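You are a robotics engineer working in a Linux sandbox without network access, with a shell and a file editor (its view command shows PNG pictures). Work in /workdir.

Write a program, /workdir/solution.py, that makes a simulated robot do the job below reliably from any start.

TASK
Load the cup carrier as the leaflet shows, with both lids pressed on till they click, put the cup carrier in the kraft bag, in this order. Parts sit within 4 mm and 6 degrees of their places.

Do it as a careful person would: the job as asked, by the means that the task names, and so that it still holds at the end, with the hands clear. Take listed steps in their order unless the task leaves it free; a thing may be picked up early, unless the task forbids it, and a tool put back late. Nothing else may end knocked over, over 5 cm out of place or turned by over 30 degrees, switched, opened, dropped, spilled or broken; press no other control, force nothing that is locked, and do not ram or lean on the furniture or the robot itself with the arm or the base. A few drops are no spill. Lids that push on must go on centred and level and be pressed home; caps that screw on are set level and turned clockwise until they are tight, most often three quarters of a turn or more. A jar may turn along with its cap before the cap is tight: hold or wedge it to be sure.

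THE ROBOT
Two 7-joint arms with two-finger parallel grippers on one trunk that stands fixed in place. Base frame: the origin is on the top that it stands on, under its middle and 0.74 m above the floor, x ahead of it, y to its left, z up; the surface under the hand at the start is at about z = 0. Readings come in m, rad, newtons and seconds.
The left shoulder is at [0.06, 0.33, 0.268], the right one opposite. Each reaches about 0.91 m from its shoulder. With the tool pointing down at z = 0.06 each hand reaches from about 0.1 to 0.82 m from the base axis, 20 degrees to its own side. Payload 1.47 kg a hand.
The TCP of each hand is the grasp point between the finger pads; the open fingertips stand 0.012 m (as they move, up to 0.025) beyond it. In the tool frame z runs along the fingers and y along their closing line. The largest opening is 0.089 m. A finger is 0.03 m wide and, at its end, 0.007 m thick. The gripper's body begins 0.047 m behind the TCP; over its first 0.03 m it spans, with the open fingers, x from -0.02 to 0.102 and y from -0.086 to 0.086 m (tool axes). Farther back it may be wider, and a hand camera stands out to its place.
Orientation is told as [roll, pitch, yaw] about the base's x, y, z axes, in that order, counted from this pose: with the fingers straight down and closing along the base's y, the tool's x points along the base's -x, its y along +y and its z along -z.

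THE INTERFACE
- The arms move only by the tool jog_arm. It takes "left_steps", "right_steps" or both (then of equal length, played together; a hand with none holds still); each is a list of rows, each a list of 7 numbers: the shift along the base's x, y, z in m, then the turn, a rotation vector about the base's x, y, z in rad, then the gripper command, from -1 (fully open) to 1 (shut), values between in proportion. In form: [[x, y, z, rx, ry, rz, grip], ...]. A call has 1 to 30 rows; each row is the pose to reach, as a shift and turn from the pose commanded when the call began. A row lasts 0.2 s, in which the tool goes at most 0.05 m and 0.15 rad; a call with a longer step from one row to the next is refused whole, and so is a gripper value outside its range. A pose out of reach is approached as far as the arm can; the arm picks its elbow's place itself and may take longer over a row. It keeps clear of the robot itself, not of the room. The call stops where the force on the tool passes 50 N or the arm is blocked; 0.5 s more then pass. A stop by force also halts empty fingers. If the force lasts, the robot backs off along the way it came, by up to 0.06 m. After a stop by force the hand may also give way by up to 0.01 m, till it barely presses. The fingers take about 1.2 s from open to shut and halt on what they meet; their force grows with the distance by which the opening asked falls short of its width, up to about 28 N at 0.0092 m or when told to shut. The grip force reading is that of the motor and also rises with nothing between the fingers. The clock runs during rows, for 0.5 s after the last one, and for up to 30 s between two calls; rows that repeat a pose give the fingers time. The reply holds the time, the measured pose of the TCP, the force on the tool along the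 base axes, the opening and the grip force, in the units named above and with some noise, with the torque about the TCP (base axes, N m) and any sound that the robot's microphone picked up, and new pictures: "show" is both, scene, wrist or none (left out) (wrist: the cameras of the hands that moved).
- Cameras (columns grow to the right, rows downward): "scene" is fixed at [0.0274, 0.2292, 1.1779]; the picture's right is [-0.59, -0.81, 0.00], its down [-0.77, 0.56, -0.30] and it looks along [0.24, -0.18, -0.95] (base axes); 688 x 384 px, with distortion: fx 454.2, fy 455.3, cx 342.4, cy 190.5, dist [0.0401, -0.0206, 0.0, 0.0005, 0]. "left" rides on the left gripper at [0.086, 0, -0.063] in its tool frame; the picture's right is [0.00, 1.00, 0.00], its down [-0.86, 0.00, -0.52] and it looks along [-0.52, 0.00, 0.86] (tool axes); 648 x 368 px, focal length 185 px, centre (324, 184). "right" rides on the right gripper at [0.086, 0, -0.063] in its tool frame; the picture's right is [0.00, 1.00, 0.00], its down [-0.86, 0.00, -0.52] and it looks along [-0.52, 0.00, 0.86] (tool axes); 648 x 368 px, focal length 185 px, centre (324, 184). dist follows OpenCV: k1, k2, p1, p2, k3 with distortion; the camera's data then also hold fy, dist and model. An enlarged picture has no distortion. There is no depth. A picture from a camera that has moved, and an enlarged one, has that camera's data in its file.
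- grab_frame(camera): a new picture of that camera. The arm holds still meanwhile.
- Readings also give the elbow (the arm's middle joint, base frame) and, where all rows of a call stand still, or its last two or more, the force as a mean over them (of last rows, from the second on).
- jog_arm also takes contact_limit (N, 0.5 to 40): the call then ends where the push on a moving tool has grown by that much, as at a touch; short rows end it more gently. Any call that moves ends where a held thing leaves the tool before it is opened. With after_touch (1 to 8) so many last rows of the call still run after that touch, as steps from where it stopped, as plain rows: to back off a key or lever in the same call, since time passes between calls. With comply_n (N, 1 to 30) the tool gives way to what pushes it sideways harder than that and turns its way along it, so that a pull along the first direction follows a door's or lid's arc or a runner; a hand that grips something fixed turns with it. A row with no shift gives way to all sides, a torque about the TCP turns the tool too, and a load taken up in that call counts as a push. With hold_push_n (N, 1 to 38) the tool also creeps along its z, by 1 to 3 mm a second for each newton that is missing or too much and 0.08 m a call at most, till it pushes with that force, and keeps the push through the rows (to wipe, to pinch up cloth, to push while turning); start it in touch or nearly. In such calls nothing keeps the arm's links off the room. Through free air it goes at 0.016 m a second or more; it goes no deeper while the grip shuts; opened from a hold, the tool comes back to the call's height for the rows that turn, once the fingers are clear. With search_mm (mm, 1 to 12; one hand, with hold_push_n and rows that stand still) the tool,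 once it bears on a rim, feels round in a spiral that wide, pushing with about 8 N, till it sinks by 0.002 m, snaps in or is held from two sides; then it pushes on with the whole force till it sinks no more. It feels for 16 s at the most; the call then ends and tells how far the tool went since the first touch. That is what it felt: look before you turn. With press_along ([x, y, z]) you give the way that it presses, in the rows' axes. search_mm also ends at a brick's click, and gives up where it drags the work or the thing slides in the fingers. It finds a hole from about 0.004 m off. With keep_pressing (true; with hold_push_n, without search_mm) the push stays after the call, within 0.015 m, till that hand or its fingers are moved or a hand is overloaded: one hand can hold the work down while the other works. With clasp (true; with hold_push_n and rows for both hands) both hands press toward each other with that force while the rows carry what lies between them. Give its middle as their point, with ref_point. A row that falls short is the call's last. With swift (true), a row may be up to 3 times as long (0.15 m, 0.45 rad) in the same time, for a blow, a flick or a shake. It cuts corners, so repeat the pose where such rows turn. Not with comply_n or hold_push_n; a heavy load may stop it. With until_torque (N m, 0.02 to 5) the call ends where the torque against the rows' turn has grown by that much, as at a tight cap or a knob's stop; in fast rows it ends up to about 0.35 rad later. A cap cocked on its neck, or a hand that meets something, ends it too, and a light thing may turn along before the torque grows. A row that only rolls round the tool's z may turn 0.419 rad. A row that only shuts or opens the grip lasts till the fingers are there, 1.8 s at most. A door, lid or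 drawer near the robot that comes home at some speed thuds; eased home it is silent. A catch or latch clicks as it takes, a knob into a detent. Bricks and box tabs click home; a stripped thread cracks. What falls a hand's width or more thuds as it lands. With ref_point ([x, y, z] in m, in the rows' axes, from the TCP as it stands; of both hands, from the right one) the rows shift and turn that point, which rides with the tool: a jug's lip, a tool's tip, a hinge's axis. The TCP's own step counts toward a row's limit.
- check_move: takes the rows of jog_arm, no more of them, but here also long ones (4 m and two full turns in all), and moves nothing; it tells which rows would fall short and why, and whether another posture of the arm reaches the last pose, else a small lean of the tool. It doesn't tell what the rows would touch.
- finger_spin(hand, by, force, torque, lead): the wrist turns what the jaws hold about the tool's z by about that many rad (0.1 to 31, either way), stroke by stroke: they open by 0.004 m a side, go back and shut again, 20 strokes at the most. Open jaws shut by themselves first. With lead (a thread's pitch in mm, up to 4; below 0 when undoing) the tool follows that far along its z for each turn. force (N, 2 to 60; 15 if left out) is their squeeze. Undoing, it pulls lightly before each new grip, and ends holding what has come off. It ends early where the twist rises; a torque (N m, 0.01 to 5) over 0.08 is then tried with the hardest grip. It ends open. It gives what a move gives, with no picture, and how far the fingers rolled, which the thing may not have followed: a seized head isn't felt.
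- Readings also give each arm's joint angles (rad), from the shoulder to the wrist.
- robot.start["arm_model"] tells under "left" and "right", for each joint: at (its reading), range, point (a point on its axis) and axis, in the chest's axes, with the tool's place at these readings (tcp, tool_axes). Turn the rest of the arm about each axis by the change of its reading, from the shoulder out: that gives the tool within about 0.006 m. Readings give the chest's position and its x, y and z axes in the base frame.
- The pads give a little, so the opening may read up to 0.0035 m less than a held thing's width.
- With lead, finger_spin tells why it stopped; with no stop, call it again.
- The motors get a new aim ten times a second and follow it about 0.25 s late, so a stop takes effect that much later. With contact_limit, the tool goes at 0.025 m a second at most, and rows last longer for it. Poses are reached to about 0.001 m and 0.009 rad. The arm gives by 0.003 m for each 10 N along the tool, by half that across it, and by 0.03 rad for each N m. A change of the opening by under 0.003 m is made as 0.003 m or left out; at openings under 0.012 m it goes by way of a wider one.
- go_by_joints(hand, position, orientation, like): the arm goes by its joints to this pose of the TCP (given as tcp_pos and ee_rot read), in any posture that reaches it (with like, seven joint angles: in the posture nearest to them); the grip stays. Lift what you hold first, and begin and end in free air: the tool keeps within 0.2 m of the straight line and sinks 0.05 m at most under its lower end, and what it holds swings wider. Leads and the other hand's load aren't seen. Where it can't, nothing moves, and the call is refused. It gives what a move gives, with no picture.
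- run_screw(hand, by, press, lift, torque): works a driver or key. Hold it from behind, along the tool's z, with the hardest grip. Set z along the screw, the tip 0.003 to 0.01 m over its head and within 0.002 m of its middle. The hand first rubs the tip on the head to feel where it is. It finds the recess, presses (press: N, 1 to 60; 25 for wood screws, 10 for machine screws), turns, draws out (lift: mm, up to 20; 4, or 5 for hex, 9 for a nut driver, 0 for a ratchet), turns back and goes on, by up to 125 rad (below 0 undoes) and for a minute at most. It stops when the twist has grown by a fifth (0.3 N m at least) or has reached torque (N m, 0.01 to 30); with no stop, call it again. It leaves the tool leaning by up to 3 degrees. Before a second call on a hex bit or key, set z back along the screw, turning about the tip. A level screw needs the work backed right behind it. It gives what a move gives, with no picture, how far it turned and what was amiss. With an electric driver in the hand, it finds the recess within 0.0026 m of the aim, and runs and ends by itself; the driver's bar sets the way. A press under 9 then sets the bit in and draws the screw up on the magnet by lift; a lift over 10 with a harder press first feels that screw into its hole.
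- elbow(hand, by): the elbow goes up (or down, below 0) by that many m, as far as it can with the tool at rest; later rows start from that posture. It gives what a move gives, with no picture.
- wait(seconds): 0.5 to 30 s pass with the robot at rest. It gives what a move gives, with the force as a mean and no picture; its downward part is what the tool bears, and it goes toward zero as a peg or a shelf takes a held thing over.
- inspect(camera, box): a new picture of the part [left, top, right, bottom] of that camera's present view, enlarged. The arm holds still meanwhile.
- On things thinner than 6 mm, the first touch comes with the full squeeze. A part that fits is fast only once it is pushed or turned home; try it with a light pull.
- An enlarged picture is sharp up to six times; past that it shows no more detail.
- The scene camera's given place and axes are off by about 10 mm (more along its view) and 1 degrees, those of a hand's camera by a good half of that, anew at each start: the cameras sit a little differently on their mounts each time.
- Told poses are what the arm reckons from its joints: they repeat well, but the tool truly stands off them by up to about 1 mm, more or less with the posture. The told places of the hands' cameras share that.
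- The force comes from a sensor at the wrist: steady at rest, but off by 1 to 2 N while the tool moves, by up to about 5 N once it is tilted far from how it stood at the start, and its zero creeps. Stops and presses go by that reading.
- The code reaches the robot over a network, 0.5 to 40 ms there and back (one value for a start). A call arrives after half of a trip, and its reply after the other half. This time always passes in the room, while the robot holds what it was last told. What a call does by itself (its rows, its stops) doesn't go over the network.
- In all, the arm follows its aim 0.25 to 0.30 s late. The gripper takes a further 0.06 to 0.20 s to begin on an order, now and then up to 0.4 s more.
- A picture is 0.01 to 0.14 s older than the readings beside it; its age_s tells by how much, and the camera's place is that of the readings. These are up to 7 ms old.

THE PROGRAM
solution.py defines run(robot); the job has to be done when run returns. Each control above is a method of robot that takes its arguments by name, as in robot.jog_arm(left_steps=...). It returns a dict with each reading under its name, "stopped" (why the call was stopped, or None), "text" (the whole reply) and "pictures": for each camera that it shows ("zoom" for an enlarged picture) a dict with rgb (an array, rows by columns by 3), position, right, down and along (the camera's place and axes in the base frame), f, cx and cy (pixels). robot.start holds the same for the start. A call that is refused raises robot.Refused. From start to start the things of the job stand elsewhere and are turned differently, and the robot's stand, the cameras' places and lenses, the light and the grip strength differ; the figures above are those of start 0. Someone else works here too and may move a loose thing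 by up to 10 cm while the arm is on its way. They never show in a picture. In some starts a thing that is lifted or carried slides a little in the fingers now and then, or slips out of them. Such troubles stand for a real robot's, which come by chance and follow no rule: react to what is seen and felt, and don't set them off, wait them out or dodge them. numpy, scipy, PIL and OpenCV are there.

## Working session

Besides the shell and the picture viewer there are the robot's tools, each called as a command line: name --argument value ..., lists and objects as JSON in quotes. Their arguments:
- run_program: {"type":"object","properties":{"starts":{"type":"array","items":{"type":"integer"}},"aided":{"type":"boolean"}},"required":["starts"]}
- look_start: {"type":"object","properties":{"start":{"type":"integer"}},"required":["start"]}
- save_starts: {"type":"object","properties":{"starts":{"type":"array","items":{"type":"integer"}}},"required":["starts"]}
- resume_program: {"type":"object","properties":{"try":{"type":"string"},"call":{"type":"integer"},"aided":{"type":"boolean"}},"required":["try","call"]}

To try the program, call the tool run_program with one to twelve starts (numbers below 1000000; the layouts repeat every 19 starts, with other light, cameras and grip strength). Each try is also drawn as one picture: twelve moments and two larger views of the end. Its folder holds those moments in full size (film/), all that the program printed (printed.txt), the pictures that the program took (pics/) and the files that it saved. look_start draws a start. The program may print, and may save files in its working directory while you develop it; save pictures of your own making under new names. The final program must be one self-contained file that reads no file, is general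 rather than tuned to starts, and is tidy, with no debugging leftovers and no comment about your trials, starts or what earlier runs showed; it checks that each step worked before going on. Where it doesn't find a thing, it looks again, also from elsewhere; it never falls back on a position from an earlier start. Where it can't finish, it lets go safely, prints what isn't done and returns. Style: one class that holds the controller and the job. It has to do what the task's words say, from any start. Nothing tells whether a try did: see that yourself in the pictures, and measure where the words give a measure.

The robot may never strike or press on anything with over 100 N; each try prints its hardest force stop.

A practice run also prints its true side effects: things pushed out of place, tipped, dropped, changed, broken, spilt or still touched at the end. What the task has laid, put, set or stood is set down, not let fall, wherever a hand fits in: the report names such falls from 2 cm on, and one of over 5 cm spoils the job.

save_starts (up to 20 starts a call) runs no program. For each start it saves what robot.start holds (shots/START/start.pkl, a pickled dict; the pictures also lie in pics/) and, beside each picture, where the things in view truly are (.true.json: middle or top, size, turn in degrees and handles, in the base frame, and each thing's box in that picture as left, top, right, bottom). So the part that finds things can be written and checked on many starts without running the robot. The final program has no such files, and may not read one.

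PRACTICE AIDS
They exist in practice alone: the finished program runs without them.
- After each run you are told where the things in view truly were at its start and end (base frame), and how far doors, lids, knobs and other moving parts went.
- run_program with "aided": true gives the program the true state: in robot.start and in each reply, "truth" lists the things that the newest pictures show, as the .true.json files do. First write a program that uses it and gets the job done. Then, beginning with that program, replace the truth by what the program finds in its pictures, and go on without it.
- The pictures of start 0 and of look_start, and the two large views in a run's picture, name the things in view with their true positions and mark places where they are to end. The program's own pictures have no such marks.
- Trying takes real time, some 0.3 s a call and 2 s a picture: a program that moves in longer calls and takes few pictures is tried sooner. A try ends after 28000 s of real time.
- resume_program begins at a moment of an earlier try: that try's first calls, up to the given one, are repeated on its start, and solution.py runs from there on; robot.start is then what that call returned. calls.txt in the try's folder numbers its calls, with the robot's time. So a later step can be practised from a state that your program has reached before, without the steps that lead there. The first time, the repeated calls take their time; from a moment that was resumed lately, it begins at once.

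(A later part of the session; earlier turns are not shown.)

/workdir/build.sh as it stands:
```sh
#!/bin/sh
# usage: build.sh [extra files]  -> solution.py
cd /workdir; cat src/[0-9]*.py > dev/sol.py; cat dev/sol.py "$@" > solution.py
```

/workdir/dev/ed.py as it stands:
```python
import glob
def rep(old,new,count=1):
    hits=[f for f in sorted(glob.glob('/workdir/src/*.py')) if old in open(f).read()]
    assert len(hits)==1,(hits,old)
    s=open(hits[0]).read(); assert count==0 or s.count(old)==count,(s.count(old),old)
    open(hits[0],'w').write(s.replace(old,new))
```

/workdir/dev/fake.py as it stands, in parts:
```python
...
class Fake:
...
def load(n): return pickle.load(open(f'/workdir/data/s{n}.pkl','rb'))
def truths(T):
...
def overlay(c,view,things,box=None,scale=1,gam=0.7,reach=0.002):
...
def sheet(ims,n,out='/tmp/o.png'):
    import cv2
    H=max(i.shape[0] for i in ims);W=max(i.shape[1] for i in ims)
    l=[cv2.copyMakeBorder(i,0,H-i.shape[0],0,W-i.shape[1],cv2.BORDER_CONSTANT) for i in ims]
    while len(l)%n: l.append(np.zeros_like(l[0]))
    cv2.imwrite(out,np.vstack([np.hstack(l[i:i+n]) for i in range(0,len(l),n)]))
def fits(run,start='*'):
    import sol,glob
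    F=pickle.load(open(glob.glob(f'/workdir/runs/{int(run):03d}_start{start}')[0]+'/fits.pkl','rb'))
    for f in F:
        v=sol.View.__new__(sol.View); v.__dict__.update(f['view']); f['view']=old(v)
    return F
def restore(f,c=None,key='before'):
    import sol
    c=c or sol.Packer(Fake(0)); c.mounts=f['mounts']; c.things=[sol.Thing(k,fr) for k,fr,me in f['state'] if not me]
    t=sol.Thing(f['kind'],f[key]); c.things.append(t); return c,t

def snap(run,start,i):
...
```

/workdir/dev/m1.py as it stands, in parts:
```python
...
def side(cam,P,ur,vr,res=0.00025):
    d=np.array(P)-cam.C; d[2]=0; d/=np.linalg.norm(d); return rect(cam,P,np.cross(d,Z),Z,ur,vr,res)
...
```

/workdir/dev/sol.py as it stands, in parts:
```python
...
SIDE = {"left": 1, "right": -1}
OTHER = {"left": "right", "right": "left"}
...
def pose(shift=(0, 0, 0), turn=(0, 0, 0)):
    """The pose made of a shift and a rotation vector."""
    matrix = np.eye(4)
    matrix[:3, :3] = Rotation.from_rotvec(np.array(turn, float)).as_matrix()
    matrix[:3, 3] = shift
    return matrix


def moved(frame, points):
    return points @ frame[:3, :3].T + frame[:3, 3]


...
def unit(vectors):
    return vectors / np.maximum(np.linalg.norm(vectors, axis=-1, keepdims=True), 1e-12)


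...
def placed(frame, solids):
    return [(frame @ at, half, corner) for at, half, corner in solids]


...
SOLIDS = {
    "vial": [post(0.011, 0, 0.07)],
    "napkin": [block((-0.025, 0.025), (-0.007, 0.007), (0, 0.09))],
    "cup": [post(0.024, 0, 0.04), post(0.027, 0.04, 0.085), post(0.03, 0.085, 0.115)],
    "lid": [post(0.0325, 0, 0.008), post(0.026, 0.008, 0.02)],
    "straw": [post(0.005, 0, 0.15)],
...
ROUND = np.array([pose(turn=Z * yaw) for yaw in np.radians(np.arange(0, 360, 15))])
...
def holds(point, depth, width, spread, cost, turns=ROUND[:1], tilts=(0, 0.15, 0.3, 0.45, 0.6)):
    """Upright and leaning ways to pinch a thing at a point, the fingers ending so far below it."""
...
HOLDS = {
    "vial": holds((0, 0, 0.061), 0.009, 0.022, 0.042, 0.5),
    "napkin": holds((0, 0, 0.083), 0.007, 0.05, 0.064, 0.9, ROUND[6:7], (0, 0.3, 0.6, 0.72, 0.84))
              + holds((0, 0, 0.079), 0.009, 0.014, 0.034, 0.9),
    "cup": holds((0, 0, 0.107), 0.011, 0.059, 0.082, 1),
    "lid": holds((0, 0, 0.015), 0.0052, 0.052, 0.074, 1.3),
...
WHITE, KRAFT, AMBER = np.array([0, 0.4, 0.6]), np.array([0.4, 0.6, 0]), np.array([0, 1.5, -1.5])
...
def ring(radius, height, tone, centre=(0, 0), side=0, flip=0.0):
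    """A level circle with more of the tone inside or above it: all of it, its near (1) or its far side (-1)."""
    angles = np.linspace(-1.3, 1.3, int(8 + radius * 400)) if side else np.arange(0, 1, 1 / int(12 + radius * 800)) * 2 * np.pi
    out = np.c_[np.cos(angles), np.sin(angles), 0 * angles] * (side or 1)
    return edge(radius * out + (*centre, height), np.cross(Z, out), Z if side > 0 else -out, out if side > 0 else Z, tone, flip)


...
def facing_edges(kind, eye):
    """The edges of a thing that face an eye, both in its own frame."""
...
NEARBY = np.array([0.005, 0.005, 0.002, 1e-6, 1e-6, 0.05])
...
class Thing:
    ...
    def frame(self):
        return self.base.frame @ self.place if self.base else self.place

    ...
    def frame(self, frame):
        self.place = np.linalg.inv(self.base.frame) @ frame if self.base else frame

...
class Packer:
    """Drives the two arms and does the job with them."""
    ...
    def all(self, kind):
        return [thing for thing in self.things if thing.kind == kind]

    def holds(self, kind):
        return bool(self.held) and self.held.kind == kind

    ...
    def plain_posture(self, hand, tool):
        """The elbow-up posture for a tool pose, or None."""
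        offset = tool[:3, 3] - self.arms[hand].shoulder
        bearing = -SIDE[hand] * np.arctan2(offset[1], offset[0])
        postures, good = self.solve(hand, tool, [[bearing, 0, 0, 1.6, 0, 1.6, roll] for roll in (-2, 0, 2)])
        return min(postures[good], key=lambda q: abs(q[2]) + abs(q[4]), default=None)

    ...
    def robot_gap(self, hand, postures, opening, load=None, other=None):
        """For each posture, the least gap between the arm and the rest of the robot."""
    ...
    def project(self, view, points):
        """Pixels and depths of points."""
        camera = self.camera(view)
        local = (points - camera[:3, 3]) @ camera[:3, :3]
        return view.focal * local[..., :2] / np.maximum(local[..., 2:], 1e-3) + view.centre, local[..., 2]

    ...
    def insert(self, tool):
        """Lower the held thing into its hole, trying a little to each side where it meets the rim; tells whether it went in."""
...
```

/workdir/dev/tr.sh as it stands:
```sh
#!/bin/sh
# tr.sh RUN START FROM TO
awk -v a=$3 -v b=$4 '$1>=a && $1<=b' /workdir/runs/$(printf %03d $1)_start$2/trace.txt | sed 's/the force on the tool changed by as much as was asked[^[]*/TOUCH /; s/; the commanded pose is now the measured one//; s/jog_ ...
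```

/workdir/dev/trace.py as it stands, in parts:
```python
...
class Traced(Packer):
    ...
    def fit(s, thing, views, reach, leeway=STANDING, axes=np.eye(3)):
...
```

run_program --starts '[40,43,45,46]' --aided true

```text
start 40: the program ran to its end; ended at 1394 s after 972 calls; force stops 0; side effects: none; picture: runs/038_start40/film.png
truly, at the start (base frame, m): cup carrier middle [0.355, 0.156, 0.089], turned 92.0 degrees; black tea cup middle [0.358, 0.468, 0.058], turned -86.0 degrees; syrup vial middle [0.149, 0.658, 0.035], turned 158.0 degrees; green tea cup middle [0.271, 0.47, 0.058], turned -2.0 degrees; syrup vial middle [0.083, 0.692, 0.035], turned 158.0 degrees; paper-wrapped straw middle [0.19, 0.447, 0.08], turned -117.0 degrees; paper-wrapped straw middle [0.145, 0.469, 0.08], turned -117.0 degrees; napkin bundle middle [0.078, 0.503, 0.05], turned 153.0 degrees; sip lid middle [0.236, 0.059, 0.01], turned -91.0 degrees; sip lid middle [0.146, 0.244, 0.01], turned 157.0 degrees; kraft bag middle [0.259, -0.11, 0.075]
truly, at the end (base frame, m): 
truly, parts that move: light switch rocker turns from -7 (shut) to 7 (open) degrees: 7 at the start, 7 to 7 on the way, 7 at the end
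drop vial 0.19 107
find again vial 110
drop vial 0.1 172
find again vial 176
shifted vial 223
find again lid 234
drop napkin 0.19 310
find again napkin 313
shifted napkin 354
find again cup 398
drop cup 0.19 462
find again cup 465
not in cup 511
drop lid 0.15 542
find again lid 546
shifted carrier 630
drop lid 0.23 643
find again lid 646
shifted carrier 693
not taken lid 705
not taken lid 722
find again lid 723
not taken lid 759
not taken lid 776
find again lid 777
push lid 801
find again lid 811
not taken lid 843
find again lid 844
not taken lid 876
not taken lid 889
find again lid 890
not taken lid 922
not taken lid 935
find again lid 936
not taken lid 968
Stopped, since a lid does not go into its place. Not in place: lid, straw, straw, carrier.

start 43: the program ran to its end; ended at 1833 s after 1666 calls; force stops 0; side effects: none; picture: runs/038_start43/film.png
truly, at the start (base frame, m): cup carrier middle [0.347, -0.094, 0.089], turned -12.0 degrees; black tea cup middle [0.41, 0.303, 0.058], turned -78.0 degrees; syrup vial middle [0.353, 0.425, 0.035], turned 5.0 degrees; green tea cup middle [0.205, 0.323, 0.058], turned -161.0 degrees; syrup vial middle [0.111, 0.11, 0.035], turned -77.0 degrees; paper-wrapped straw middle [0.315, 0.193, 0.08], turned -94.0 degrees; paper-wrapped straw middle [0.265, 0.196, 0.08], turned -94.0 degrees; napkin bundle middle [0.19, 0.202, 0.05], turned 176.0 degrees; sip lid middle [0.2, 0.068, 0.01], turned 85.0 degrees; sip lid middle [0.335, 0.081, 0.01], turned -120.0 degrees; kraft bag middle [0.259, -0.41, 0.075]
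truly, at the end (base frame, m): cup carrier middle [0.347, -0.094, 0.089], turned -12.0 degrees; black tea cup middle [0.41, 0.303, 0.058], turned -78.0 degrees; syrup vial middle [0.306, -0.046, 0.047], turned 115.0 degrees; green tea cup middle [0.205, 0.323, 0.058], turned -161.0 degrees; syrup vial middle [0.403, -0.067, 0.047], turned -83.0 degrees; paper-wrapped straw middle [0.315, 0.193, 0.08], turned -94.0 degrees; paper-wrapped straw middle [0.265, 0.197, 0.08], turned -94.0 degrees; napkin bundle middle [0.177, 0.205, 0.061], turned 176.0 degrees; sip lid middle [0.2, 0.068, 0.01], turned 85.0 degrees; sip lid middle [0.335, 0.081, 0.01], turned -120.0 degrees; kraft bag middle [0.259, -0.41, 0.075]
drop vial 0.18 108
find again vial 112
drop vial 0.21 176
find again vial 179
shifted vial 226
shifted vial 253
drop napkin 0.13 295
find again napkin 299
not taken napkin 562
not taken napkin 573
find again napkin 574
not taken napkin 842
not taken napkin 853
find again napkin 854
not taken napkin 1117
not taken napkin 1128
find again napkin 1129
not taken napkin 1399
not taken napkin 1412
find again napkin 1413
push napkin 1665
Stopped, since no hand can bring a napkin to its place. Not in place: napkin, cup, cup, lid, lid, straw, straw, carrier.

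start 45: the program ran to its end; ended at 699 s after 512 calls; force stops 0; side effects: none; picture: runs/038_start45/film.png
truly, at the start (base frame, m): cup carrier middle [0.211, 0.048, 0.089], turned -129.0 degrees; black tea cup middle [0.367, 0.243, 0.058], turned 180.0 degrees; syrup vial middle [0.172, 0.553, 0.035], turned 86.0 degrees; green tea cup middle [0.335, 0.329, 0.058], turned 35.0 degrees; syrup vial middle [0.181, 0.488, 0.035], turned -119.0 degrees; paper-wrapped straw middle [0.384, 0.45, 0.08], turned -84.0 degrees; paper-wrapped straw middle [0.334, 0.445, 0.08], turned -84.0 degrees; napkin bundle middle [0.26, 0.437, 0.05], turned -174.0 degrees; sip lid middle [0.196, 0.258, 0.01], turned 57.0 degrees; sip lid middle [0.071, 0.512, 0.01], turned -144.0 degrees; kraft bag middle [0.259, -0.21, 0.075]; leaflet middle [0.565, 0.135, 0.133], turned -82.0 degrees
truly, at the end (base frame, m): cup carrier middle [0.211, 0.049, 0.089], turned -129.0 degrees; black tea cup middle [0.231, 0.101, 0.069], turned -167.0 degrees; syrup vial middle [0.209, -0.012, 0.047], turned 60.0 degrees; green tea cup middle [0.166, 0.02, 0.069], turned -34.0 degrees; syrup vial middle [0.27, 0.064, 0.047], turned -107.0 degrees; paper-wrapped straw middle [0.384, 0.45, 0.08], turned -84.0 degrees; paper-wrapped straw middle [0.334, 0.445, 0.08], turned -84.0 degrees; napkin bundle middle [0.24, 0.026, 0.057], turned -129.0 degrees; sip lid middle [0.196, 0.258, 0.01], turned 57.0 degrees; sip lid middle [0.012, 0.527, 0.01], turned -44.0 degrees; kraft bag middle [0.259, -0.21, 0.075]
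drop vial 0.1 106
find again vial 110
drop lid 0.16 142
find again lid 146
drop vial 0.21 202
find again vial 205
shifted vial 253
drop napkin 0.19 295
find again napkin 298
shifted napkin 345
drop cup 0.17 387
find again cup 391
drop cup 0.17 454
find again cup 458
push lid 509
Stopped, since no hand can bring a lid to its place. Not in place: lid, lid, straw, straw, carrier.

start 46: the program ran to its end; ended at 877 s after 631 calls; force stops 0; side effects: none; picture: runs/038_start46/film.png
truly, at the start (base frame, m): cup carrier middle [0.325, -0.205, 0.089], turned -54.0 degrees; black tea cup middle [0.21, 0.291, 0.058], turned 32.0 degrees; syrup vial middle [0.416, 0.217, 0.035], turned 80.0 degrees; green tea cup middle [0.306, -0.016, 0.058], turned 8.0 degrees; syrup vial middle [0.415, 0.124, 0.035], turned 33.0 degrees; paper-wrapped straw middle [0.272, 0.17, 0.08], turned -102.0 degrees; paper-wrapped straw middle [0.223, 0.181, 0.08], turned -102.0 degrees; napkin bundle middle [0.15, 0.197, 0.05], turned 168.0 degrees; sip lid middle [0.164, -0.001, 0.01], turned 160.0 degrees; sip lid middle [0.29, 0.079, 0.01], turned -62.0 degrees; kraft bag middle [0.259, -0.46, 0.075]
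truly, at the end (base frame, m): cup carrier middle [0.324, -0.205, 0.089], turned -54.0 degrees; black tea cup middle [0.28, -0.174, 0.069], turned -102.0 degrees; syrup vial middle [0.326, -0.144, 0.047], turned 47.0 degrees; green tea cup middle [0.341, -0.257, 0.069], turned -12.0 degrees; syrup vial middle [0.382, -0.223, 0.047], turned 43.0 degrees; paper-wrapped straw middle [0.271, 0.17, 0.08], turned -102.0 degrees; paper-wrapped straw middle [0.223, 0.181, 0.08], turned -102.0 degrees; napkin bundle middle [0.353, -0.183, 0.057], turned -54.0 degrees; sip lid middle [0.28, -0.174, 0.132], turned 76.0 degrees; sip lid middle [0.247, 0.049, 0.01], turned 22.0 degrees; kraft bag middle [0.259, -0.46, 0.075]
drop vial 0.18 109
find again vial 113
drop vial 0.18 186
find again vial 190
find again lid 218
drop napkin 0.15 280
find again napkin 284
drop cup 0.18 346
find again cup 350
shifted cup 401
drop cup 0.23 446
find again cup 449
shifted cup 501
drop lid 0.16 544
find again lid 548
find again lid 607
push lid 628
Stopped, since no hand can bring a lid to its place. Not in place: lid, straw, straw, carrier.
```

```bash
cd /workdir && dev/tr.sh 38 40 640 780 | grep -v "snap#.*advance" | cut -c1-170; echo; dev/tr.sh 38 45 140 200 | grep -v "fit#"| cut -c1-170;  dev/tr.sh 38 45 505 520 | cut -c1-170; echo; dev/tr.sh 38 46 540 640 | cut -c1-170; echo; dev/tr.sh 38 43 295 575 | cut -c1-170
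```

```text
 643   879 FORCED DROP lid [270.9  75.  228.2]
 644   881    jog_arm None ['heard: thud'] [242.5  92.6 264.6] [0.0, -0.5, 0.3] 0.0672
 646   883   MISSING ['lid']
 646   883 FIND AGAIN lid
 666   898   snap#23 search lid
 666   898   search 0.41 (array([300.7,  57. ,  17.1]), '7') 1s
 666   898   found True [65.3 -1.2 17.1] err [-0.9  0.9 17.1] tilt 6.6/180 [([0.301, 0.057, 0.01], 180), ([0.331, 0.146, 0.132], 0)]
 666   898 TAKE carrier left lean 0 margins 1.00 1.00 [319.9 199.1  -0. ] -> None
 671   917    fit#220 zoom carrier q 0.73 n 135 d [-0.5 -0.5 -0.5] [0. 0. 0.] err [ 0.6  0.1 -1. ] tilt 0.0/0
 675   920    fit#222 zoom carrier q 0.75 n 130 d [-0.5 -0.3  0. ] [-0.   0.   0.1] err [ 0.7  0.3 -0.5] tilt 0.0/0
 678   927 PUT carrier None width 0.0060
 682   934    fit#223 HELD carrier q 0.76 d [1.  0.1 0.4] [ 0.  -0.1  0. ] err [ 0.9 -0.7 -0. ] tilt 0.0/0
 686   938    fit#224 HELD carrier q 0.76 d [ 1.7  0.1 -0.9] [ 0.  -0.9 -0. ] err [ 1.7 -0.6  0.2] tilt 0.9/0
 688   941    stop row 7 (left hand): TOUCH [] [224.9 228.6 178.8] [-0.9, 0.0, -6.0] 0.006
 693   945    fit#228 zoom carrier q 0.78 n 137 d [-0.6  0.3 -0. ] [ 0.  -0.   0.1] err [ 0.3 -0.4 -0.5] tilt 0.0/0
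 693   945   done [240.3 219.6  -0. ] lean 0.0
 693   945 TAKE lid left lean 26 margins 0.45 0.74 [300.7  57.   17.1] -> cup
 698   953    fit#231 zoom lid q 0.53 n 118 d [-0.2  0.1 -0.7] [-0.  -0.   0.1] err [-0.6  1.  16.3] tilt 6.6/180
 702   956    fit#233 zoom lid q 0.36 n 122 d [0.1 0.  0.2] [0.  0.  0.1] err [-0.2  1.  17.3] tilt 6.6/180
 705   962   NOT TAKEN 0.0739
 705   962   MISSING []
 706   964 TAKE lid right lean 26 margins 0.40 0.74 [301.3  56.7  17.1] -> cup
 715   984    fit#236 zoom lid q 0.49 n 119 d [ 0.2 -0.3 -1.3] [ 0.  0. -0.] err [ 0.6  1.1 15.8] tilt 6.6/180
 718   987    fit#237 wide lid q 0.35 n 123 d [-0.   0.5 -0. ] [ 0.  0. -0.] err [ 0.6  2.2 17.1] tilt 6.6/180
 719   987    fit#238 zoom lid q 0.34 n 122 d [ 0.4 -0.6 -0.2] [0.  0.  0.2] err [ 1.   1.5 16.9] tilt 6.6/180
 722   993   NOT TAKEN 0.0739
 722   993   MISSING ['lid']
 723   996 FIND AGAIN lid
 747  1024   snap#27 search lid
 747  1024   search 0.45 (array([300.9,  57.1,  15.6]), '3') 1s
 747  1024   found True [-1.7 -0.7 -0. ] err [-0.7  1.  17.1] tilt 6.6/180 [([0.301, 0.057, 0.01], 180), ([0.199, 0.183, 0.132], 0)]
 747  1024 TAKE lid left lean 26 margins 0.07 0.74 [300.9  57.   17.1] -> cup
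 752  1061    fit#241 zoom lid q 0.53 n 117 d [ 0.2  0.1 -0.5] [ 0.  -0.   0.2] err [-0.5  0.9 16.6] tilt 6.6/180
 756  1065    fit#243 zoom lid q 0.37 n 122 d [0.2 0.1 0.2] [ 0.   0.  -0.1] err [-0.2  0.8 17.2] tilt 6.6/180
 759  1070   NOT TAKEN 0.0739
 759  1070   MISSING []
 760  1072 TAKE lid right lean 26 margins 0.05 0.74 [301.3  56.6  17.1] -> cup
 769  1119    fit#246 zoom lid q 0.49 n 121 d [ 0.3 -0.2 -1.2] [ 0.   0.  -0.3] err [ 0.5  1.7 15.9] tilt 6.6/180
 772  1123    fit#247 wide lid q 0.34 n 123 d [ 0.7 -0.1 -0. ] [ 0.  0. -0.] err [ 1.3  2.1 17.1] tilt 6.6/180
 773  1123    fit#248 zoom lid q 0.33 n 122 d [ 0.  -0.9 -0.4] [ 0.   0.  -0.1] err [ 1.3  1.2 16.6] tilt 6.6/180
 776  1129   NOT TAKEN 0.0737
 776  1129   MISSING ['lid']
 777  1131 FIND AGAIN lid

 142   216 FORCED DROP lid [ 72.  511.1 164.2]
 143   217    jog_arm None ['heard: thud'] [ 69.  543.4 198.8] [0.2, 0.3, 0.1] 0.0668
 145   220   MISSING ['lid']
 146   221 FIND AGAIN lid
 158   232   snap#3 search lid
 158   232   search 0.50 (array([ 72.7, 358. ,   0. ]), '0') 1s
 158   232   found True [   1.3 -153.6   -0. ] err [-123.3  100.     0. ] tilt 0.0/0 [([0.196, 0.258, 0.01], 0), ([0.012, 0.527, 0.01], 180)]
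 158   232   snap#4 advance vial
 158   232 TAKE vial left lean 52 margins 1.00 0.61 [164.9 495.5  11.3] -> carrier
 170   252 PUT vial carrier width 0.0220
 184   266    stop row 10 (left hand): TOUCH [] [289.2  48.7  89.1] [0.6, 0.5, 0.7] 0.022
 189   270   done [-48.5  34.8  12.5] lean 0.4
 189   270   snap#5 advance vial
 189   270 TAKE vial left lean 0 margins 1.00 0.33 [172.2 553.3  -0. ] -> carrier
 509   662    fit#188 zoom cup q 0.93 n 173 d [ 0.8 -0.1  0.8] [-0.   0.1 -0. ] err [-0.  -0.2  1.3] tilt 0.1/0
 509   662   done [ 51.1 -16.9  12.8] lean 0.1
 509   662   snap#19 advance lid
 509   662 PUSH lid

 541   740    fit#201 zoom lid q 0.74 n 125 d [-0.4  0.3  0.7] [ 0. -0.  0.] err [-1.   0.1  0.7] tilt 0.0/0
 544   747 FORCED DROP lid [249.5  64.8 162.7]
 545   748    jog_arm None ['heard: thud'] [279.9  55.4 194.8] [-0.1, -0.2, 0.2] 0.0664
 547   751   MISSING ['lid']
 548   752 FIND AGAIN lid
 572   780   snap#19 search lid
 572   780   search 0.54 (array([163.6,  -1.5,   0.7]), '2') 1s
 572   780   found True [-85.9 -66.3   0.7] err [-0.2 -0.4  0.7] tilt 1.6/0 [([0.164, -0.001, 0.01], 0), ([0.247, 0.049, 0.01], 180)]
 572   780   snap#20 advance lid
 572   780 TAKE lid left lean 0 margins 0.48 0.75 [163.6  -1.5   0.7] -> cup
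 577   790    fit#203 zoom lid q 0.00 n 9 d [0. 0. 0.] [0. 0. 0.] err [-0.2 -0.4  0.7] tilt 1.6/0
 581   793    fit#204 zoom lid q 0.00 n 9 d [0. 0. 0.] [0. 0. 0.] err [-0.2 -0.4  0.7] tilt 1.6/0
 584   800 PUT lid cup width 0.0529
 588   804    fit#206 zoom cup q 0.86 n 129 d [ 0.5  0.4 -0.2] [-0.3 -0.2 -0. ] err [0.4 0.  0.5] tilt 0.3/0
 589   804    fit#207 HELD lid q 0.53 d [ 0.1 -0.   0.5] [-0.   2.3  0. ] err [ 0.1  0.5 -0.1] tilt 1.0/0
 593   806    fit#208 zoom cup q 0.89 n 25 d [-0.3  0.1 -0.1] [0.1 0.1 0. ] err [0.2 0.1 0.4] tilt 0.2/0
 594   806    fit#209 HELD lid q 0.55 d [ 0.4  0.  -0.1] [ 0.   0.2 -0. ] err [ 0.1 -0.4  0. ] tilt 0.7/0
 601   815    jog_arm None ['heard: snap'] [ 281.8 -176.4  154.6] [-3.1, 4.8, 21.7] 0.0529
 607   821    fit#211 wide lid q 0.04 n 131 d [-2.1  1.1  0. ] [-0. -0.  0.] err [-85.8 -49.4   0. ] tilt 0.0/180
 607   821   MISSING ['lid']
 607   821 FIND AGAIN lid
 628   849   snap#21 search lid
 628   849   search 0.49 (array([ 8.6, 16.1, 40. ]), '0') 1s
 628   849   found True [-154.7   17.6   40. ] err [-238.4  -32.9   40. ] tilt 0.0/180 [([0.28, -0.174, 0.132], 0), ([0.247, 0.049, 0.01], 180)]
 628   849   snap#22 advance lid
 628   849 PUSH lid

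 295   424 FORCED DROP napkin [191.1 203.8 133.7]
 296   425    jog_arm None ['heard: thud'] [223.2 201.2 238.4] [0.5, -0.3, 0.1] 0.0648
 298   427   MISSING ['napkin']
 299   428 FIND AGAIN napkin
 319   445   snap#9 search napkin
 319   445   search 0.00 False 3s
 339   463   snap#10 search napkin
 339   463   search 0.00 False 4s
 359   482   snap#11 search napkin
 359   482   search 0.00 False 2s
 379   499   snap#12 search napkin
 379   499   search 0.00 False 2s
 399   516   snap#13 search napkin
 399   516   search 0.00 False 2s
 422   542   snap#14 search napkin
 422   542   search 0.00 False 2s
 445   569   snap#15 search napkin
 445   569   search 0.00 False 2s
 467   593   snap#16 search napkin
 467   593   search 0.00 False 2s
 489   616   snap#17 search napkin
 489   616   search 0.00 False 2s
 511   639   snap#18 search napkin
 511   639   search 0.00 False 1s
 531   655   snap#19 search napkin
 531   655   search 0.00 False 2s
 551   672   snap#20 search napkin
 551   672   search 0.37 (array([  32.9, -362.8,   50. ]), '0') 2s
 551   672   found False [0. 0. 0.] err [ 13.9   0.4 -11.5] tilt 0.6/59 [([0.177, 0.203, 0.061], 59)]
 551   672   snap#21 advance napkin
 551   672 TAKE napkin right lean 34 margins 0.47 0.35 [190.9 203.9   4.5] -> carrier
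 557   682    fit#102 zoom napkin q 0.17 n 41 d [-0.5 -0.8  0. ] [ 0.   0.4 -0.1] err [ 14.3  -2.  -11.5] tilt 0.8/59
 561   686    fit#106 zoom napkin q 0.13 n 41 d [0.7 0.8 0.3] [-0.1 -0.6  0. ] err [ 16.3  -0.5 -11.3] tilt 0.8/59
 562   688    stop row 7 (right hand): TOUCH [] [192.4 197.5 120.7] [0.0, 0.5, -0.4] 0.064
 562   688   NOT TAKEN 0.064
 562   688   MISSING []
 563   690   snap#22 advance napkin
 563   690 TAKE napkin right lean 34 margins 0.47 0.35 [192.6 202.1   4.5] -> carrier
 568   697    fit#111 zoom napkin q 0.44 n 22 d [0.2 0.1 0. ] [-0.   0.2  0.3] err [ 14.4  -1.6 -11.5] tilt 0.6/70
 572   700    fit#116 zoom napkin q 0.39 n 29 d [0.2 0.3 0. ] [ 0.2  0.  -0. ] err [ 15.4  -1.3 -11.5] tilt 0.8/70
 573   702    stop row 8 (right hand): TOUCH [] [192.4 197.  119.4] [0.3, 0.2, -0.3] 0.064
 573   702   NOT TAKEN 0.064
 573   702   MISSING ['napkin']
 574   704 FIND AGAIN napkin
```

```bash
cd /workdir && python3 - <<'E'
import sys; sys.path.insert(0,'dev')
from fake import *; from sol import *
ims=[]
F=fits(38,40)
for i in (231,233): ims.append((255*(F[i]['view'].rgb[:,:,::-1]/255.)**1.2).astype(np.uint8))
def crops(run,st,i,p,n,half=0.06):
    c,S=snap(run,st,i); o=[]
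    for v in S['views']:
        px,d=c.project(v,np.array([p]))
        if d[0]>0 and v.focal>190 and (np.abs(px[0]-v.size/2)<v.size/2-20).all():
            r=half*v.focal/d[0]; s=160/r
            M=np.array([[s,0,162-s*px[0,0]],[0,s,184-s*px[0,1]]])
            o.append(cv2.warpAffine(v.rgb[:,:,::-1],M,(324,368),flags=cv2.INTER_CUBIC))
    return o[:n]
a=crops(38,46,19,(0.247,0.049,0.01),2)+crops(38,45,3,(0.012,0.527,0.01),2)
b=crops(38,43,9,(0.177,0.203,0.061),4,0.1)
print(len(a),len(b))
a+= [a[0]*0]*(4-len(a)); b+=[a[0]*0]*(4-len(b))
sheet(ims+[np.hstack(a[:2]),np.hstack(a[2:]),np.hstack(b[:2]),np.hstack(b[2:])],2)
E
```

```text
4 4
```

View /tmp/o.png

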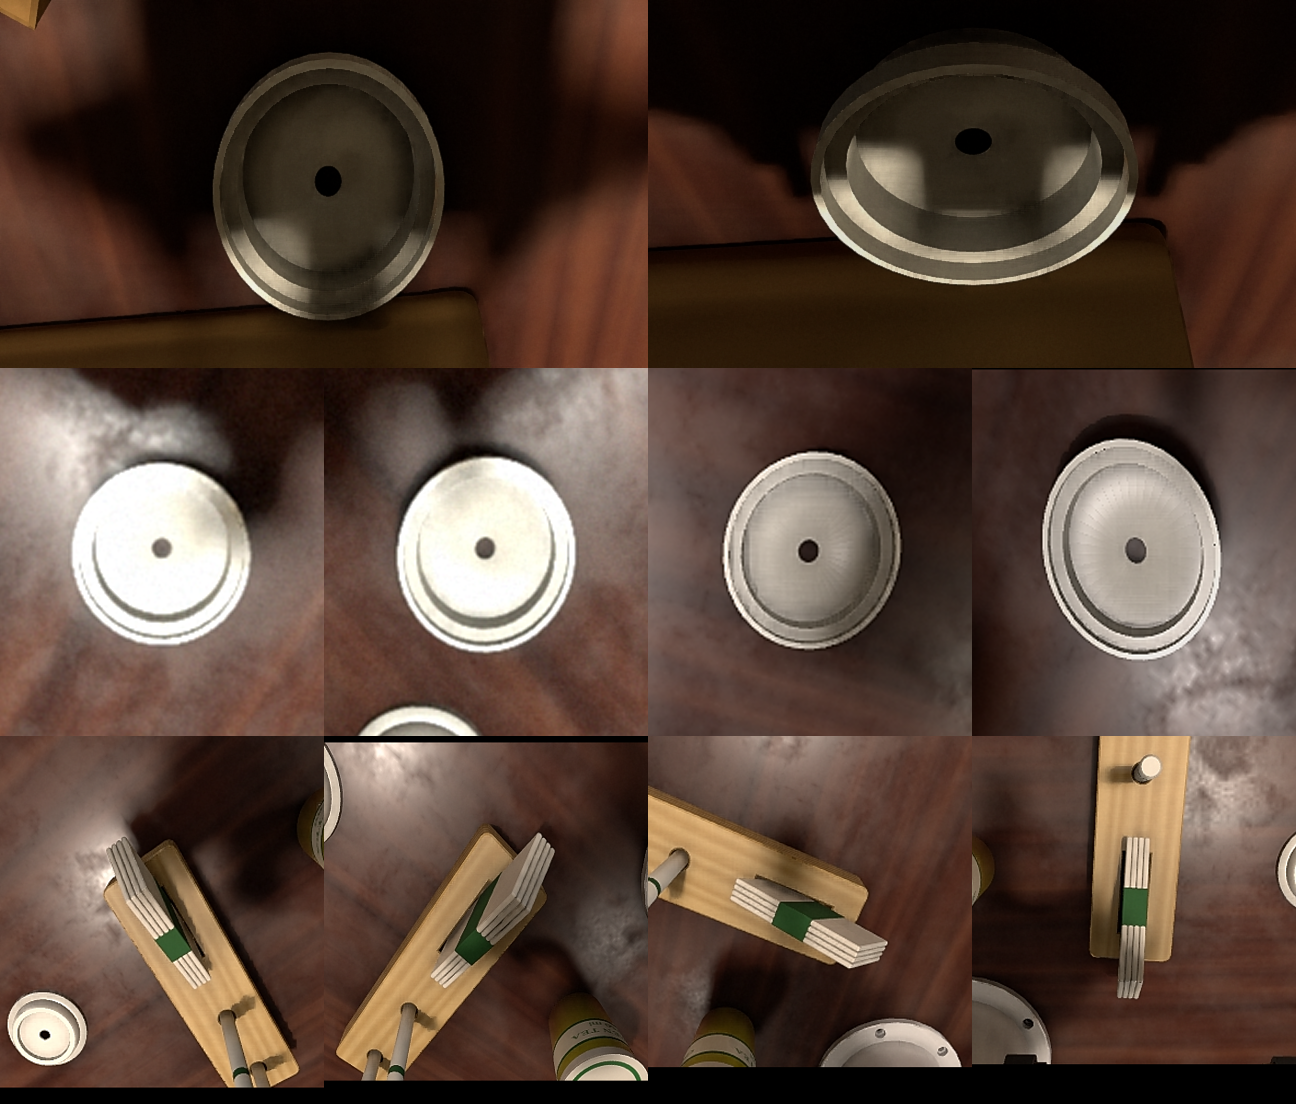

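```bash
cd /workdir && cat > /tmp/e4.py <<'E'
import sys,re; sys.path.insert(0,'dev')
from ed import rep
rep('''def ends(top, foot, height, top_tone, foot_tone):
    """What a round body with these radii shows of its two ends once it lies on its side."""
    upper, lower = ring(top, height, -top_tone, side=1, flip=0.4), ring(foot, 0, foot_tone, side=-1, flip=0.4)
    upper["facing"], lower["facing"] = unit(upper["facing"] - 2 * Z), -Z
    return np.concatenate([upper, lower])
''','''def beneath(edges):
    """The same edges as seen from below."""
    edges["facing"] = -Z
    return edges


def ends(top, foot, height, top_tone, foot_tone):
    """What a round body with these radii shows of its two ends once it lies on its side."""
    upper = ring(top, height, -top_tone, side=1, flip=0.4)
    upper["facing"] = unit(upper["facing"] - 2 * Z)
    return np.concatenate([upper, beneath(ring(foot, 0, foot_tone, side=-1, flip=0.4))])
''')
rep('''ring(0.0208, 0.0197, -WHITE, flip=0.5)]),''','''ring(0.0208, 0.0197, -WHITE, flip=0.5),
             beneath(ring(0.0322, 0, WHITE, flip=0.3)), beneath(ring(0.0038, 0.0145, -WHITE, flip=0.4)),
             beneath(ring(0.0245, 0.0058, -WHITE, side=-1, flip=0.3))]),''')
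E
python3 /tmp/e4.py && ./build.sh dev/trace.py && python3 - <<'E'
import sys; sys.path.insert(0,'dev')
from fake import *; from sol import *
ims=[]
F=fits(38,40)
for i in (231,233,236,238):
    c,t=restore(F[i]); t.frame=pose((0.301,0.057,0.02),X*np.pi); v=F[i]['view']
    q=c.fit(t,[v],0.004,NEARBY); print(q,t.frame[:3,3]); ims.append(overlay(c,v,[t],gam=0.6))
sheet(ims,2)
for r,s,i,p in ((38,46,19,(0.247,0.049)),(38,45,3,(0.012,0.527)),(38,40,23,(0.301,0.057))):
    c,S=snap(r,s,i); t=c.things[S['thing']]; t.frame=pose((*p,0.02),X*np.pi); print(c.fit(t,S['views'],0.006,NEARBY),t.frame[:3,3])
E
```

```text
0.9362518877767814 [0.301 0.059 0.023]
0.669904179738249 [0.301 0.058 0.021]
0.8984298565847249 [0.302 0.059 0.024]
0.6120851398881019 [0.302 0.058 0.021]
0.913964756947688 [0.247 0.049 0.022]
0.9730629713520299 [0.012 0.527 0.021]
0.9342727061352217 [0.3   0.057 0.022]
```

View /tmp/o.png

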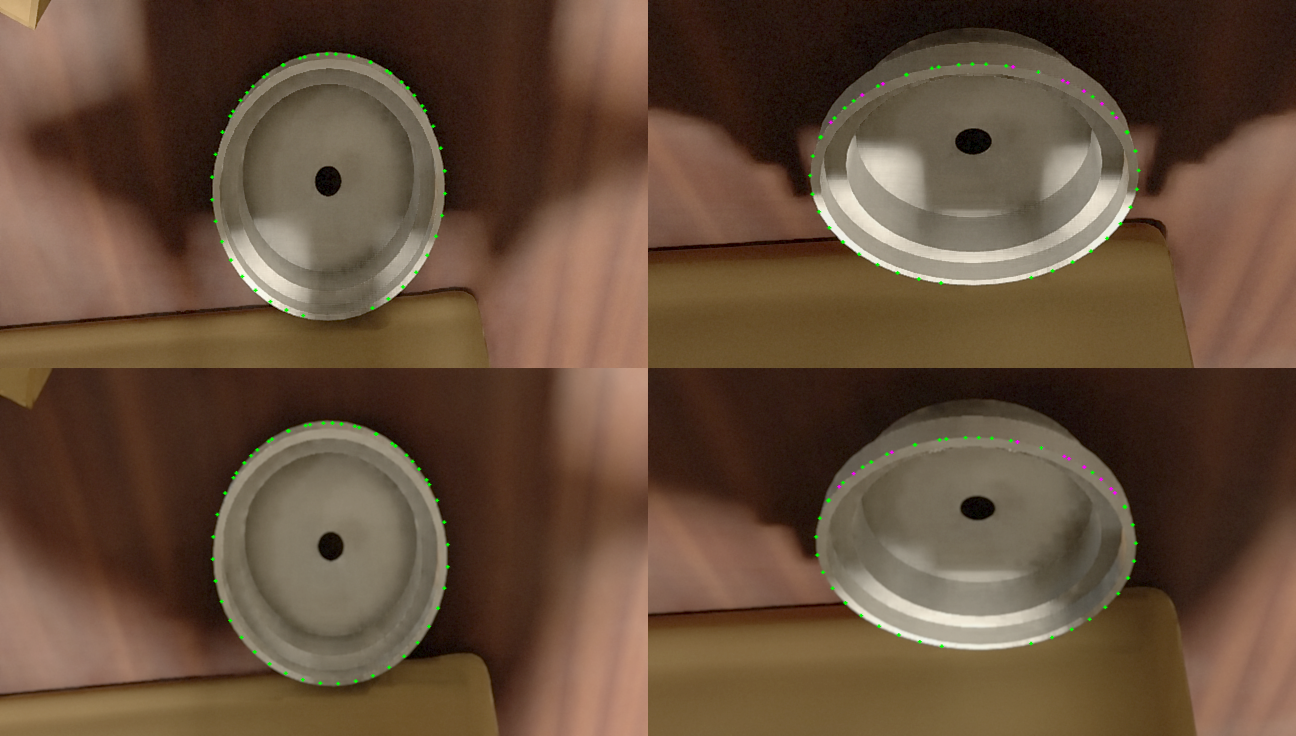

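```bash
cd /workdir && cat > /tmp/e5.py <<'E'
import sys,re; sys.path.insert(0,'dev')
from ed import rep
rep('''        edges = facing_edges(kind, moved(np.linalg.inv(frame), eye))
''','''        local = moved(np.linalg.inv(frame), eye)
        edges, own = facing_edges(kind, local), SOLIDS[kind] if local[2] > 0 else []
''')
rep('''((placed(frame, SOLIDS[kind]), -0.0052), (others''','''((placed(frame, own), -0.0052), (others''')
rep('''beneath(ring(0.0322, 0, WHITE, flip=0.3))''','''beneath(ring(0.0325, 0, WHITE, flip=0.3))''')
E
python3 /tmp/e5.py && ./build.sh dev/trace.py && cat > /tmp/t5.py <<'E'
import sys; sys.path.insert(0,'dev')
from fake import *; from sol import *
ims=[]
F=fits(38,40)
for i in (231,233):
    c,t=restore(F[i]); t.frame=pose((0.301,0.057,0.02),X*np.pi); v=F[i]['view']
    q=c.fit(t,[v],0.004,NEARBY); print(q,t.frame[:3,3]); ims.append(overlay(c,v,[t],gam=0.6))
sheet(ims,2)
for r,s,i,p in ((38,46,19,(0.247,0.049)),(38,45,3,(0.012,0.527)),(38,40,23,(0.301,0.057))):
    c,S=snap(r,s,i); t=c.things[S['thing']]; t.frame=pose((*p,0.02),X*np.pi); print(c.fit(t,S['views'],0.006,NEARBY),t.frame[:3,3])
c=Packer(Fake(0)); c.things=truths(load(0)['truth'])
giv=holds((0,0,0.004),0.005,0.065,0.085,1,[pose(turn=X*np.pi)])[0]; way=HOLDS['lid'][0]
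for pos in ((0.3,0,0.42),(0.36,0,0.45),(0.25,0,0.5)):
 for giver in SIDE:
  taker=OTHER[giver]
  for k in range(0,24,3):
    fr=pose(pos,X*SIDE[giver]*np.pi/2)@ROUND[k]
    out=[]
    qg=c.plain_posture(giver,fr@giv.tool)
    if qg is None: print(pos,giver,k,'none'); continue
    for r in (6,18):
        qt=c.plain_posture(taker,fr@ROUND[r]@way.tool); qa=c.plain_posture(taker,fr@ROUND[r]@pose(Z*0.12)@way.tool)
        out.append(None if qt is None or qa is None else (qt.round(1).tolist(),round(np.abs(qt-qa).max(),2),c.robot_gap(taker,qa[None],0.074,other=qg).round(3)[0]))
    if pos[0]==0.3 or k==0: print(pos,giver,k,'cam',(fr@giv.tool)[:3,0].round(1),qg.round(1),c.robot_gap(giver,qg[None],0.065,other=c.arms[giver].other),out)
E
python3 /tmp/t5.py
```

```text
0.7453162629641243 [0.301 0.058 0.021]
0.5974332334412621 [0.301 0.057 0.02 ]
0.7731805936485929 [0.247 0.049 0.021]
0.773523705247521 [0.012 0.527 0.02 ]
0.767469064502327 [0.301 0.057 0.021]
(0.3, 0, 0.42) left 0 cam [-1.  0.  0.] [ 1.8 -1.4 -0.9  2.8  0.6  0.  -3. ] [0.102] [([0.5, -0.8, -0.1, 2.7, 1.6, 1.2, 1.1], np.float64(0.45), np.float64(0.094)), ([1.6, -1.4, -0.8, 2.8, 0.7, 0.2, -1.5], np.float64(1.09), np.float64(0.13))]
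(0.3, 0, 0.42) left 3 cam [-0.7 -0.  -0.7] [ 1.8 -1.5 -1.1  2.8 -0.5  0.  -3. ] [0.134] [([1.5, -1.3, -0.7, 2.8, 1.1, 0.3, 0.6], np.float64(0.66), np.float64(0.093)), ([1.7, -1.5, -1.0, 2.9, -0.1, 0.1, -1.7], np.float64(0.57), np.float64(0.121))]
(0.3, 0, 0.42) left 6 cam [-0. -0. -1.] [ 0.6 -0.7 -0.1  2.7  1.7  1.1  1.1] [0.097] [([1.7, -1.5, -0.9, 2.9, 0.3, 0.1, 0.4], np.float64(0.6), np.float64(0.108)), ([1.6, -1.4, -0.9, 2.9, 0.6, 0.1, -3.0], np.float64(0.63), np.float64(0.1))]
(0.3, 0, 0.42) left 9 cam [ 0.7 -0.  -0.7] [ 0.7 -0.8 -0.2  2.7  1.7  1.   0.3] [0.097] [([1.7, -1.6, -1.1, 2.9, -0.5, 0.1, 0.1], np.float64(0.55), np.float64(0.127)), ([1.7, -1.6, -1.1, 2.9, -0.5, 0.1, -3.0], np.float64(4.97), np.float64(0.094))]
(0.3, 0, 0.42) left 12 cam [ 1. -0. -0.] [ 1.8 -1.4 -1.   2.9  0.2  0.   0.4] [0.117] [([1.6, -1.4, -0.8, 2.8, 0.7, 0.2, -1.5], np.float64(1.09), np.float64(0.13)), ([0.5, -0.8, -0.1, 2.7, 1.6, 1.2, 1.1], np.float64(0.45), np.float64(0.094))]
(0.3, 0, 0.42) left 15 cam [0.7 0.  0.7] [ 1.8 -1.5 -1.2  2.8 -0.6  0.   0.2] [0.136] [([1.7, -1.5, -1.0, 2.9, -0.1, 0.1, -1.7], np.float64(0.57), np.float64(0.121)), ([1.5, -1.3, -0.7, 2.8, 1.1, 0.3, 0.6], np.float64(0.66), np.float64(0.093))]
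(0.3, 0, 0.42) left 18 cam [0. 0. 1.] [ 1.8 -1.4 -0.9  2.8  0.7  0.  -1.5] [0.098] [([1.6, -1.4, -0.9, 2.9, 0.6, 0.1, -3.0], np.float64(0.63), np.float64(0.1)), ([1.7, -1.5, -0.9, 2.9, 0.3, 0.1, 0.4], np.float64(0.6), np.float64(0.108))]
(0.3, 0, 0.42) left 21 cam [-0.7  0.   0.7] [ 1.8 -1.4 -1.1  2.9 -0.1  0.  -1.7] [0.128] [([1.7, -1.6, -1.1, 2.9, -0.5, 0.1, -3.0], np.float64(4.97), np.float64(0.094)), ([1.7, -1.6, -1.1, 2.9, -0.5, 0.1, 0.1], np.float64(0.55), np.float64(0.127))]
(0.3, 0, 0.42) right 0 cam [-1.  0.  0.] [ 1.8 -1.4 -0.9  2.8  0.6  0.  -3. ] [0.101] [([1.6, -1.4, -0.8, 2.8, 0.7, 0.2, -1.5], np.float64(1.1), np.float64(0.13)), ([0.5, -0.8, -0.1, 2.7, 1.6, 1.2, 1.1], np.float64(0.45), np.float64(0.094))]
(0.3, 0, 0.42) right 3 cam [-0.7 -0.   0.7] [ 1.8 -1.4 -1.1  2.9 -0.1  0.  -1.7] [0.127] [([1.7, -1.6, -1.1, 2.9, -0.5, 0.1, 0.1], np.float64(0.55), np.float64(0.127)), ([1.7, -1.6, -1.1, 2.9, -0.5, 0.1, -3.0], np.float64(4.97), np.float64(0.094))]
(0.3, 0, 0.42) right 6 cam [-0. -0.  1.] [ 1.8 -1.4 -0.9  2.8  0.7  0.  -1.5] [0.098] [([1.7, -1.5, -0.9, 2.9, 0.3, 0.1, 0.4], np.float64(0.6), np.float64(0.108)), ([1.6, -1.4, -0.9, 2.9, 0.6, 0.1, -3.0], np.float64(0.63), np.float64(0.1))]
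(0.3, 0, 0.42) right 9 cam [ 0.7 -0.   0.7] [ 1.8 -1.5 -1.2  2.8 -0.6  0.   0.2] [0.135] [([1.5, -1.3, -0.7, 2.8, 1.1, 0.3, 0.6], np.float64(0.66), np.float64(0.093)), ([1.7, -1.5, -1.0, 2.9, -0.1, 0.1, -1.7], np.float64(0.57), np.float64(0.122))]
(0.3, 0, 0.42) right 12 cam [ 1. -0.  0.] [ 1.8 -1.4 -1.   2.9  0.2  0.   0.4] [0.116] [([0.5, -0.8, -0.1, 2.7, 1.6, 1.2, 1.1], np.float64(0.45), np.float64(0.094)), ([1.6, -1.4, -0.8, 2.8, 0.7, 0.2, -1.5], np.float64(1.1), np.float64(0.13))]
(0.3, 0, 0.42) right 15 cam [ 0.7  0.  -0.7] [ 1.7 -1.3 -0.8  2.8  1.1  0.2  0.5] [0.093] [([1.7, -1.6, -1.1, 2.9, -0.5, 0.1, -3.0], np.float64(4.97), np.float64(0.094)), ([1.7, -1.6, -1.1, 2.9, -0.5, 0.1, 0.1], np.float64(0.55), np.float64(0.127))]
(0.3, 0, 0.42) right 18 cam [ 0.  0. -1.] [ 0.6 -0.7 -0.1  2.7  1.7  1.1  1.1] [0.097] [([1.6, -1.4, -0.9, 2.9, 0.6, 0.1, -3.0], np.float64(0.63), np.float64(0.1)), ([1.7, -1.5, -0.9, 2.9, 0.3, 0.1, 0.4], np.float64(0.6), np.float64(0.108))]
(0.3, 0, 0.42) right 21 cam [-0.7  0.  -0.7] [ 1.8 -1.5 -1.1  2.8 -0.5  0.  -3. ] [0.133] [([1.7, -1.5, -1.0, 2.9, -0.1, 0.1, -1.7], np.float64(0.57), np.float64(0.122)), ([1.5, -1.3, -0.7, 2.8, 1.1, 0.3, 0.6], np.float64(0.66), np.float64(0.093))]
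(0.36, 0, 0.45) left 0 cam [-1.  0.  0.] [ 1.8 -1.3 -0.9  2.6  0.5  0.2 -3. ] [0.16] [([0.4, -0.6, -0.2, 2.5, 1.6, 1.3, 1.1], np.float64(0.39), np.float64(0.141)), ([1.6, -1.1, -0.9, 2.6, 1.0, 0.4, -1.7], np.float64(1.57), np.float64(0.141))]
(0.36, 0, 0.45) right 0 cam [-1.  0.  0.] [ 1.8 -1.3 -0.9  2.6  0.5  0.2 -3. ] [0.159] [([1.6, -1.1, -0.9, 2.6, 1.0, 0.4, -1.7], np.float64(1.58), np.float64(0.141)), ([0.4, -0.6, -0.2, 2.5, 1.6, 1.3, 1.1], np.float64(0.39), np.float64(0.141))]
(0.25, 0, 0.5) left 0 cam [-1.  0.  0.] [ 1.6 -1.2 -0.5  2.7  1.   0.1 -3. ] [0.107] [([0.5, -1.0, -0.0, 2.7, 1.6, 1.1, 1.5], np.float64(0.51), np.float64(0.105)), ([1.6, -1.4, -0.5, 2.8, 0.6, 0.2, -1.1], np.float64(0.61), np.float64(0.113))]
(0.25, 0, 0.5) right 0 cam [-1.  0.  0.] [ 1.6 -1.2 -0.5  2.7  1.   0.1 -3. ] [0.107] [([1.6, -1.4, -0.5, 2.8, 0.6, 0.2, -1.1], np.float64(0.61), np.float64(0.113)), ([0.5, -1.0, -0.0, 2.7, 1.6, 1.1, 1.5], np.float64(0.51), np.float64(0.105))]
```

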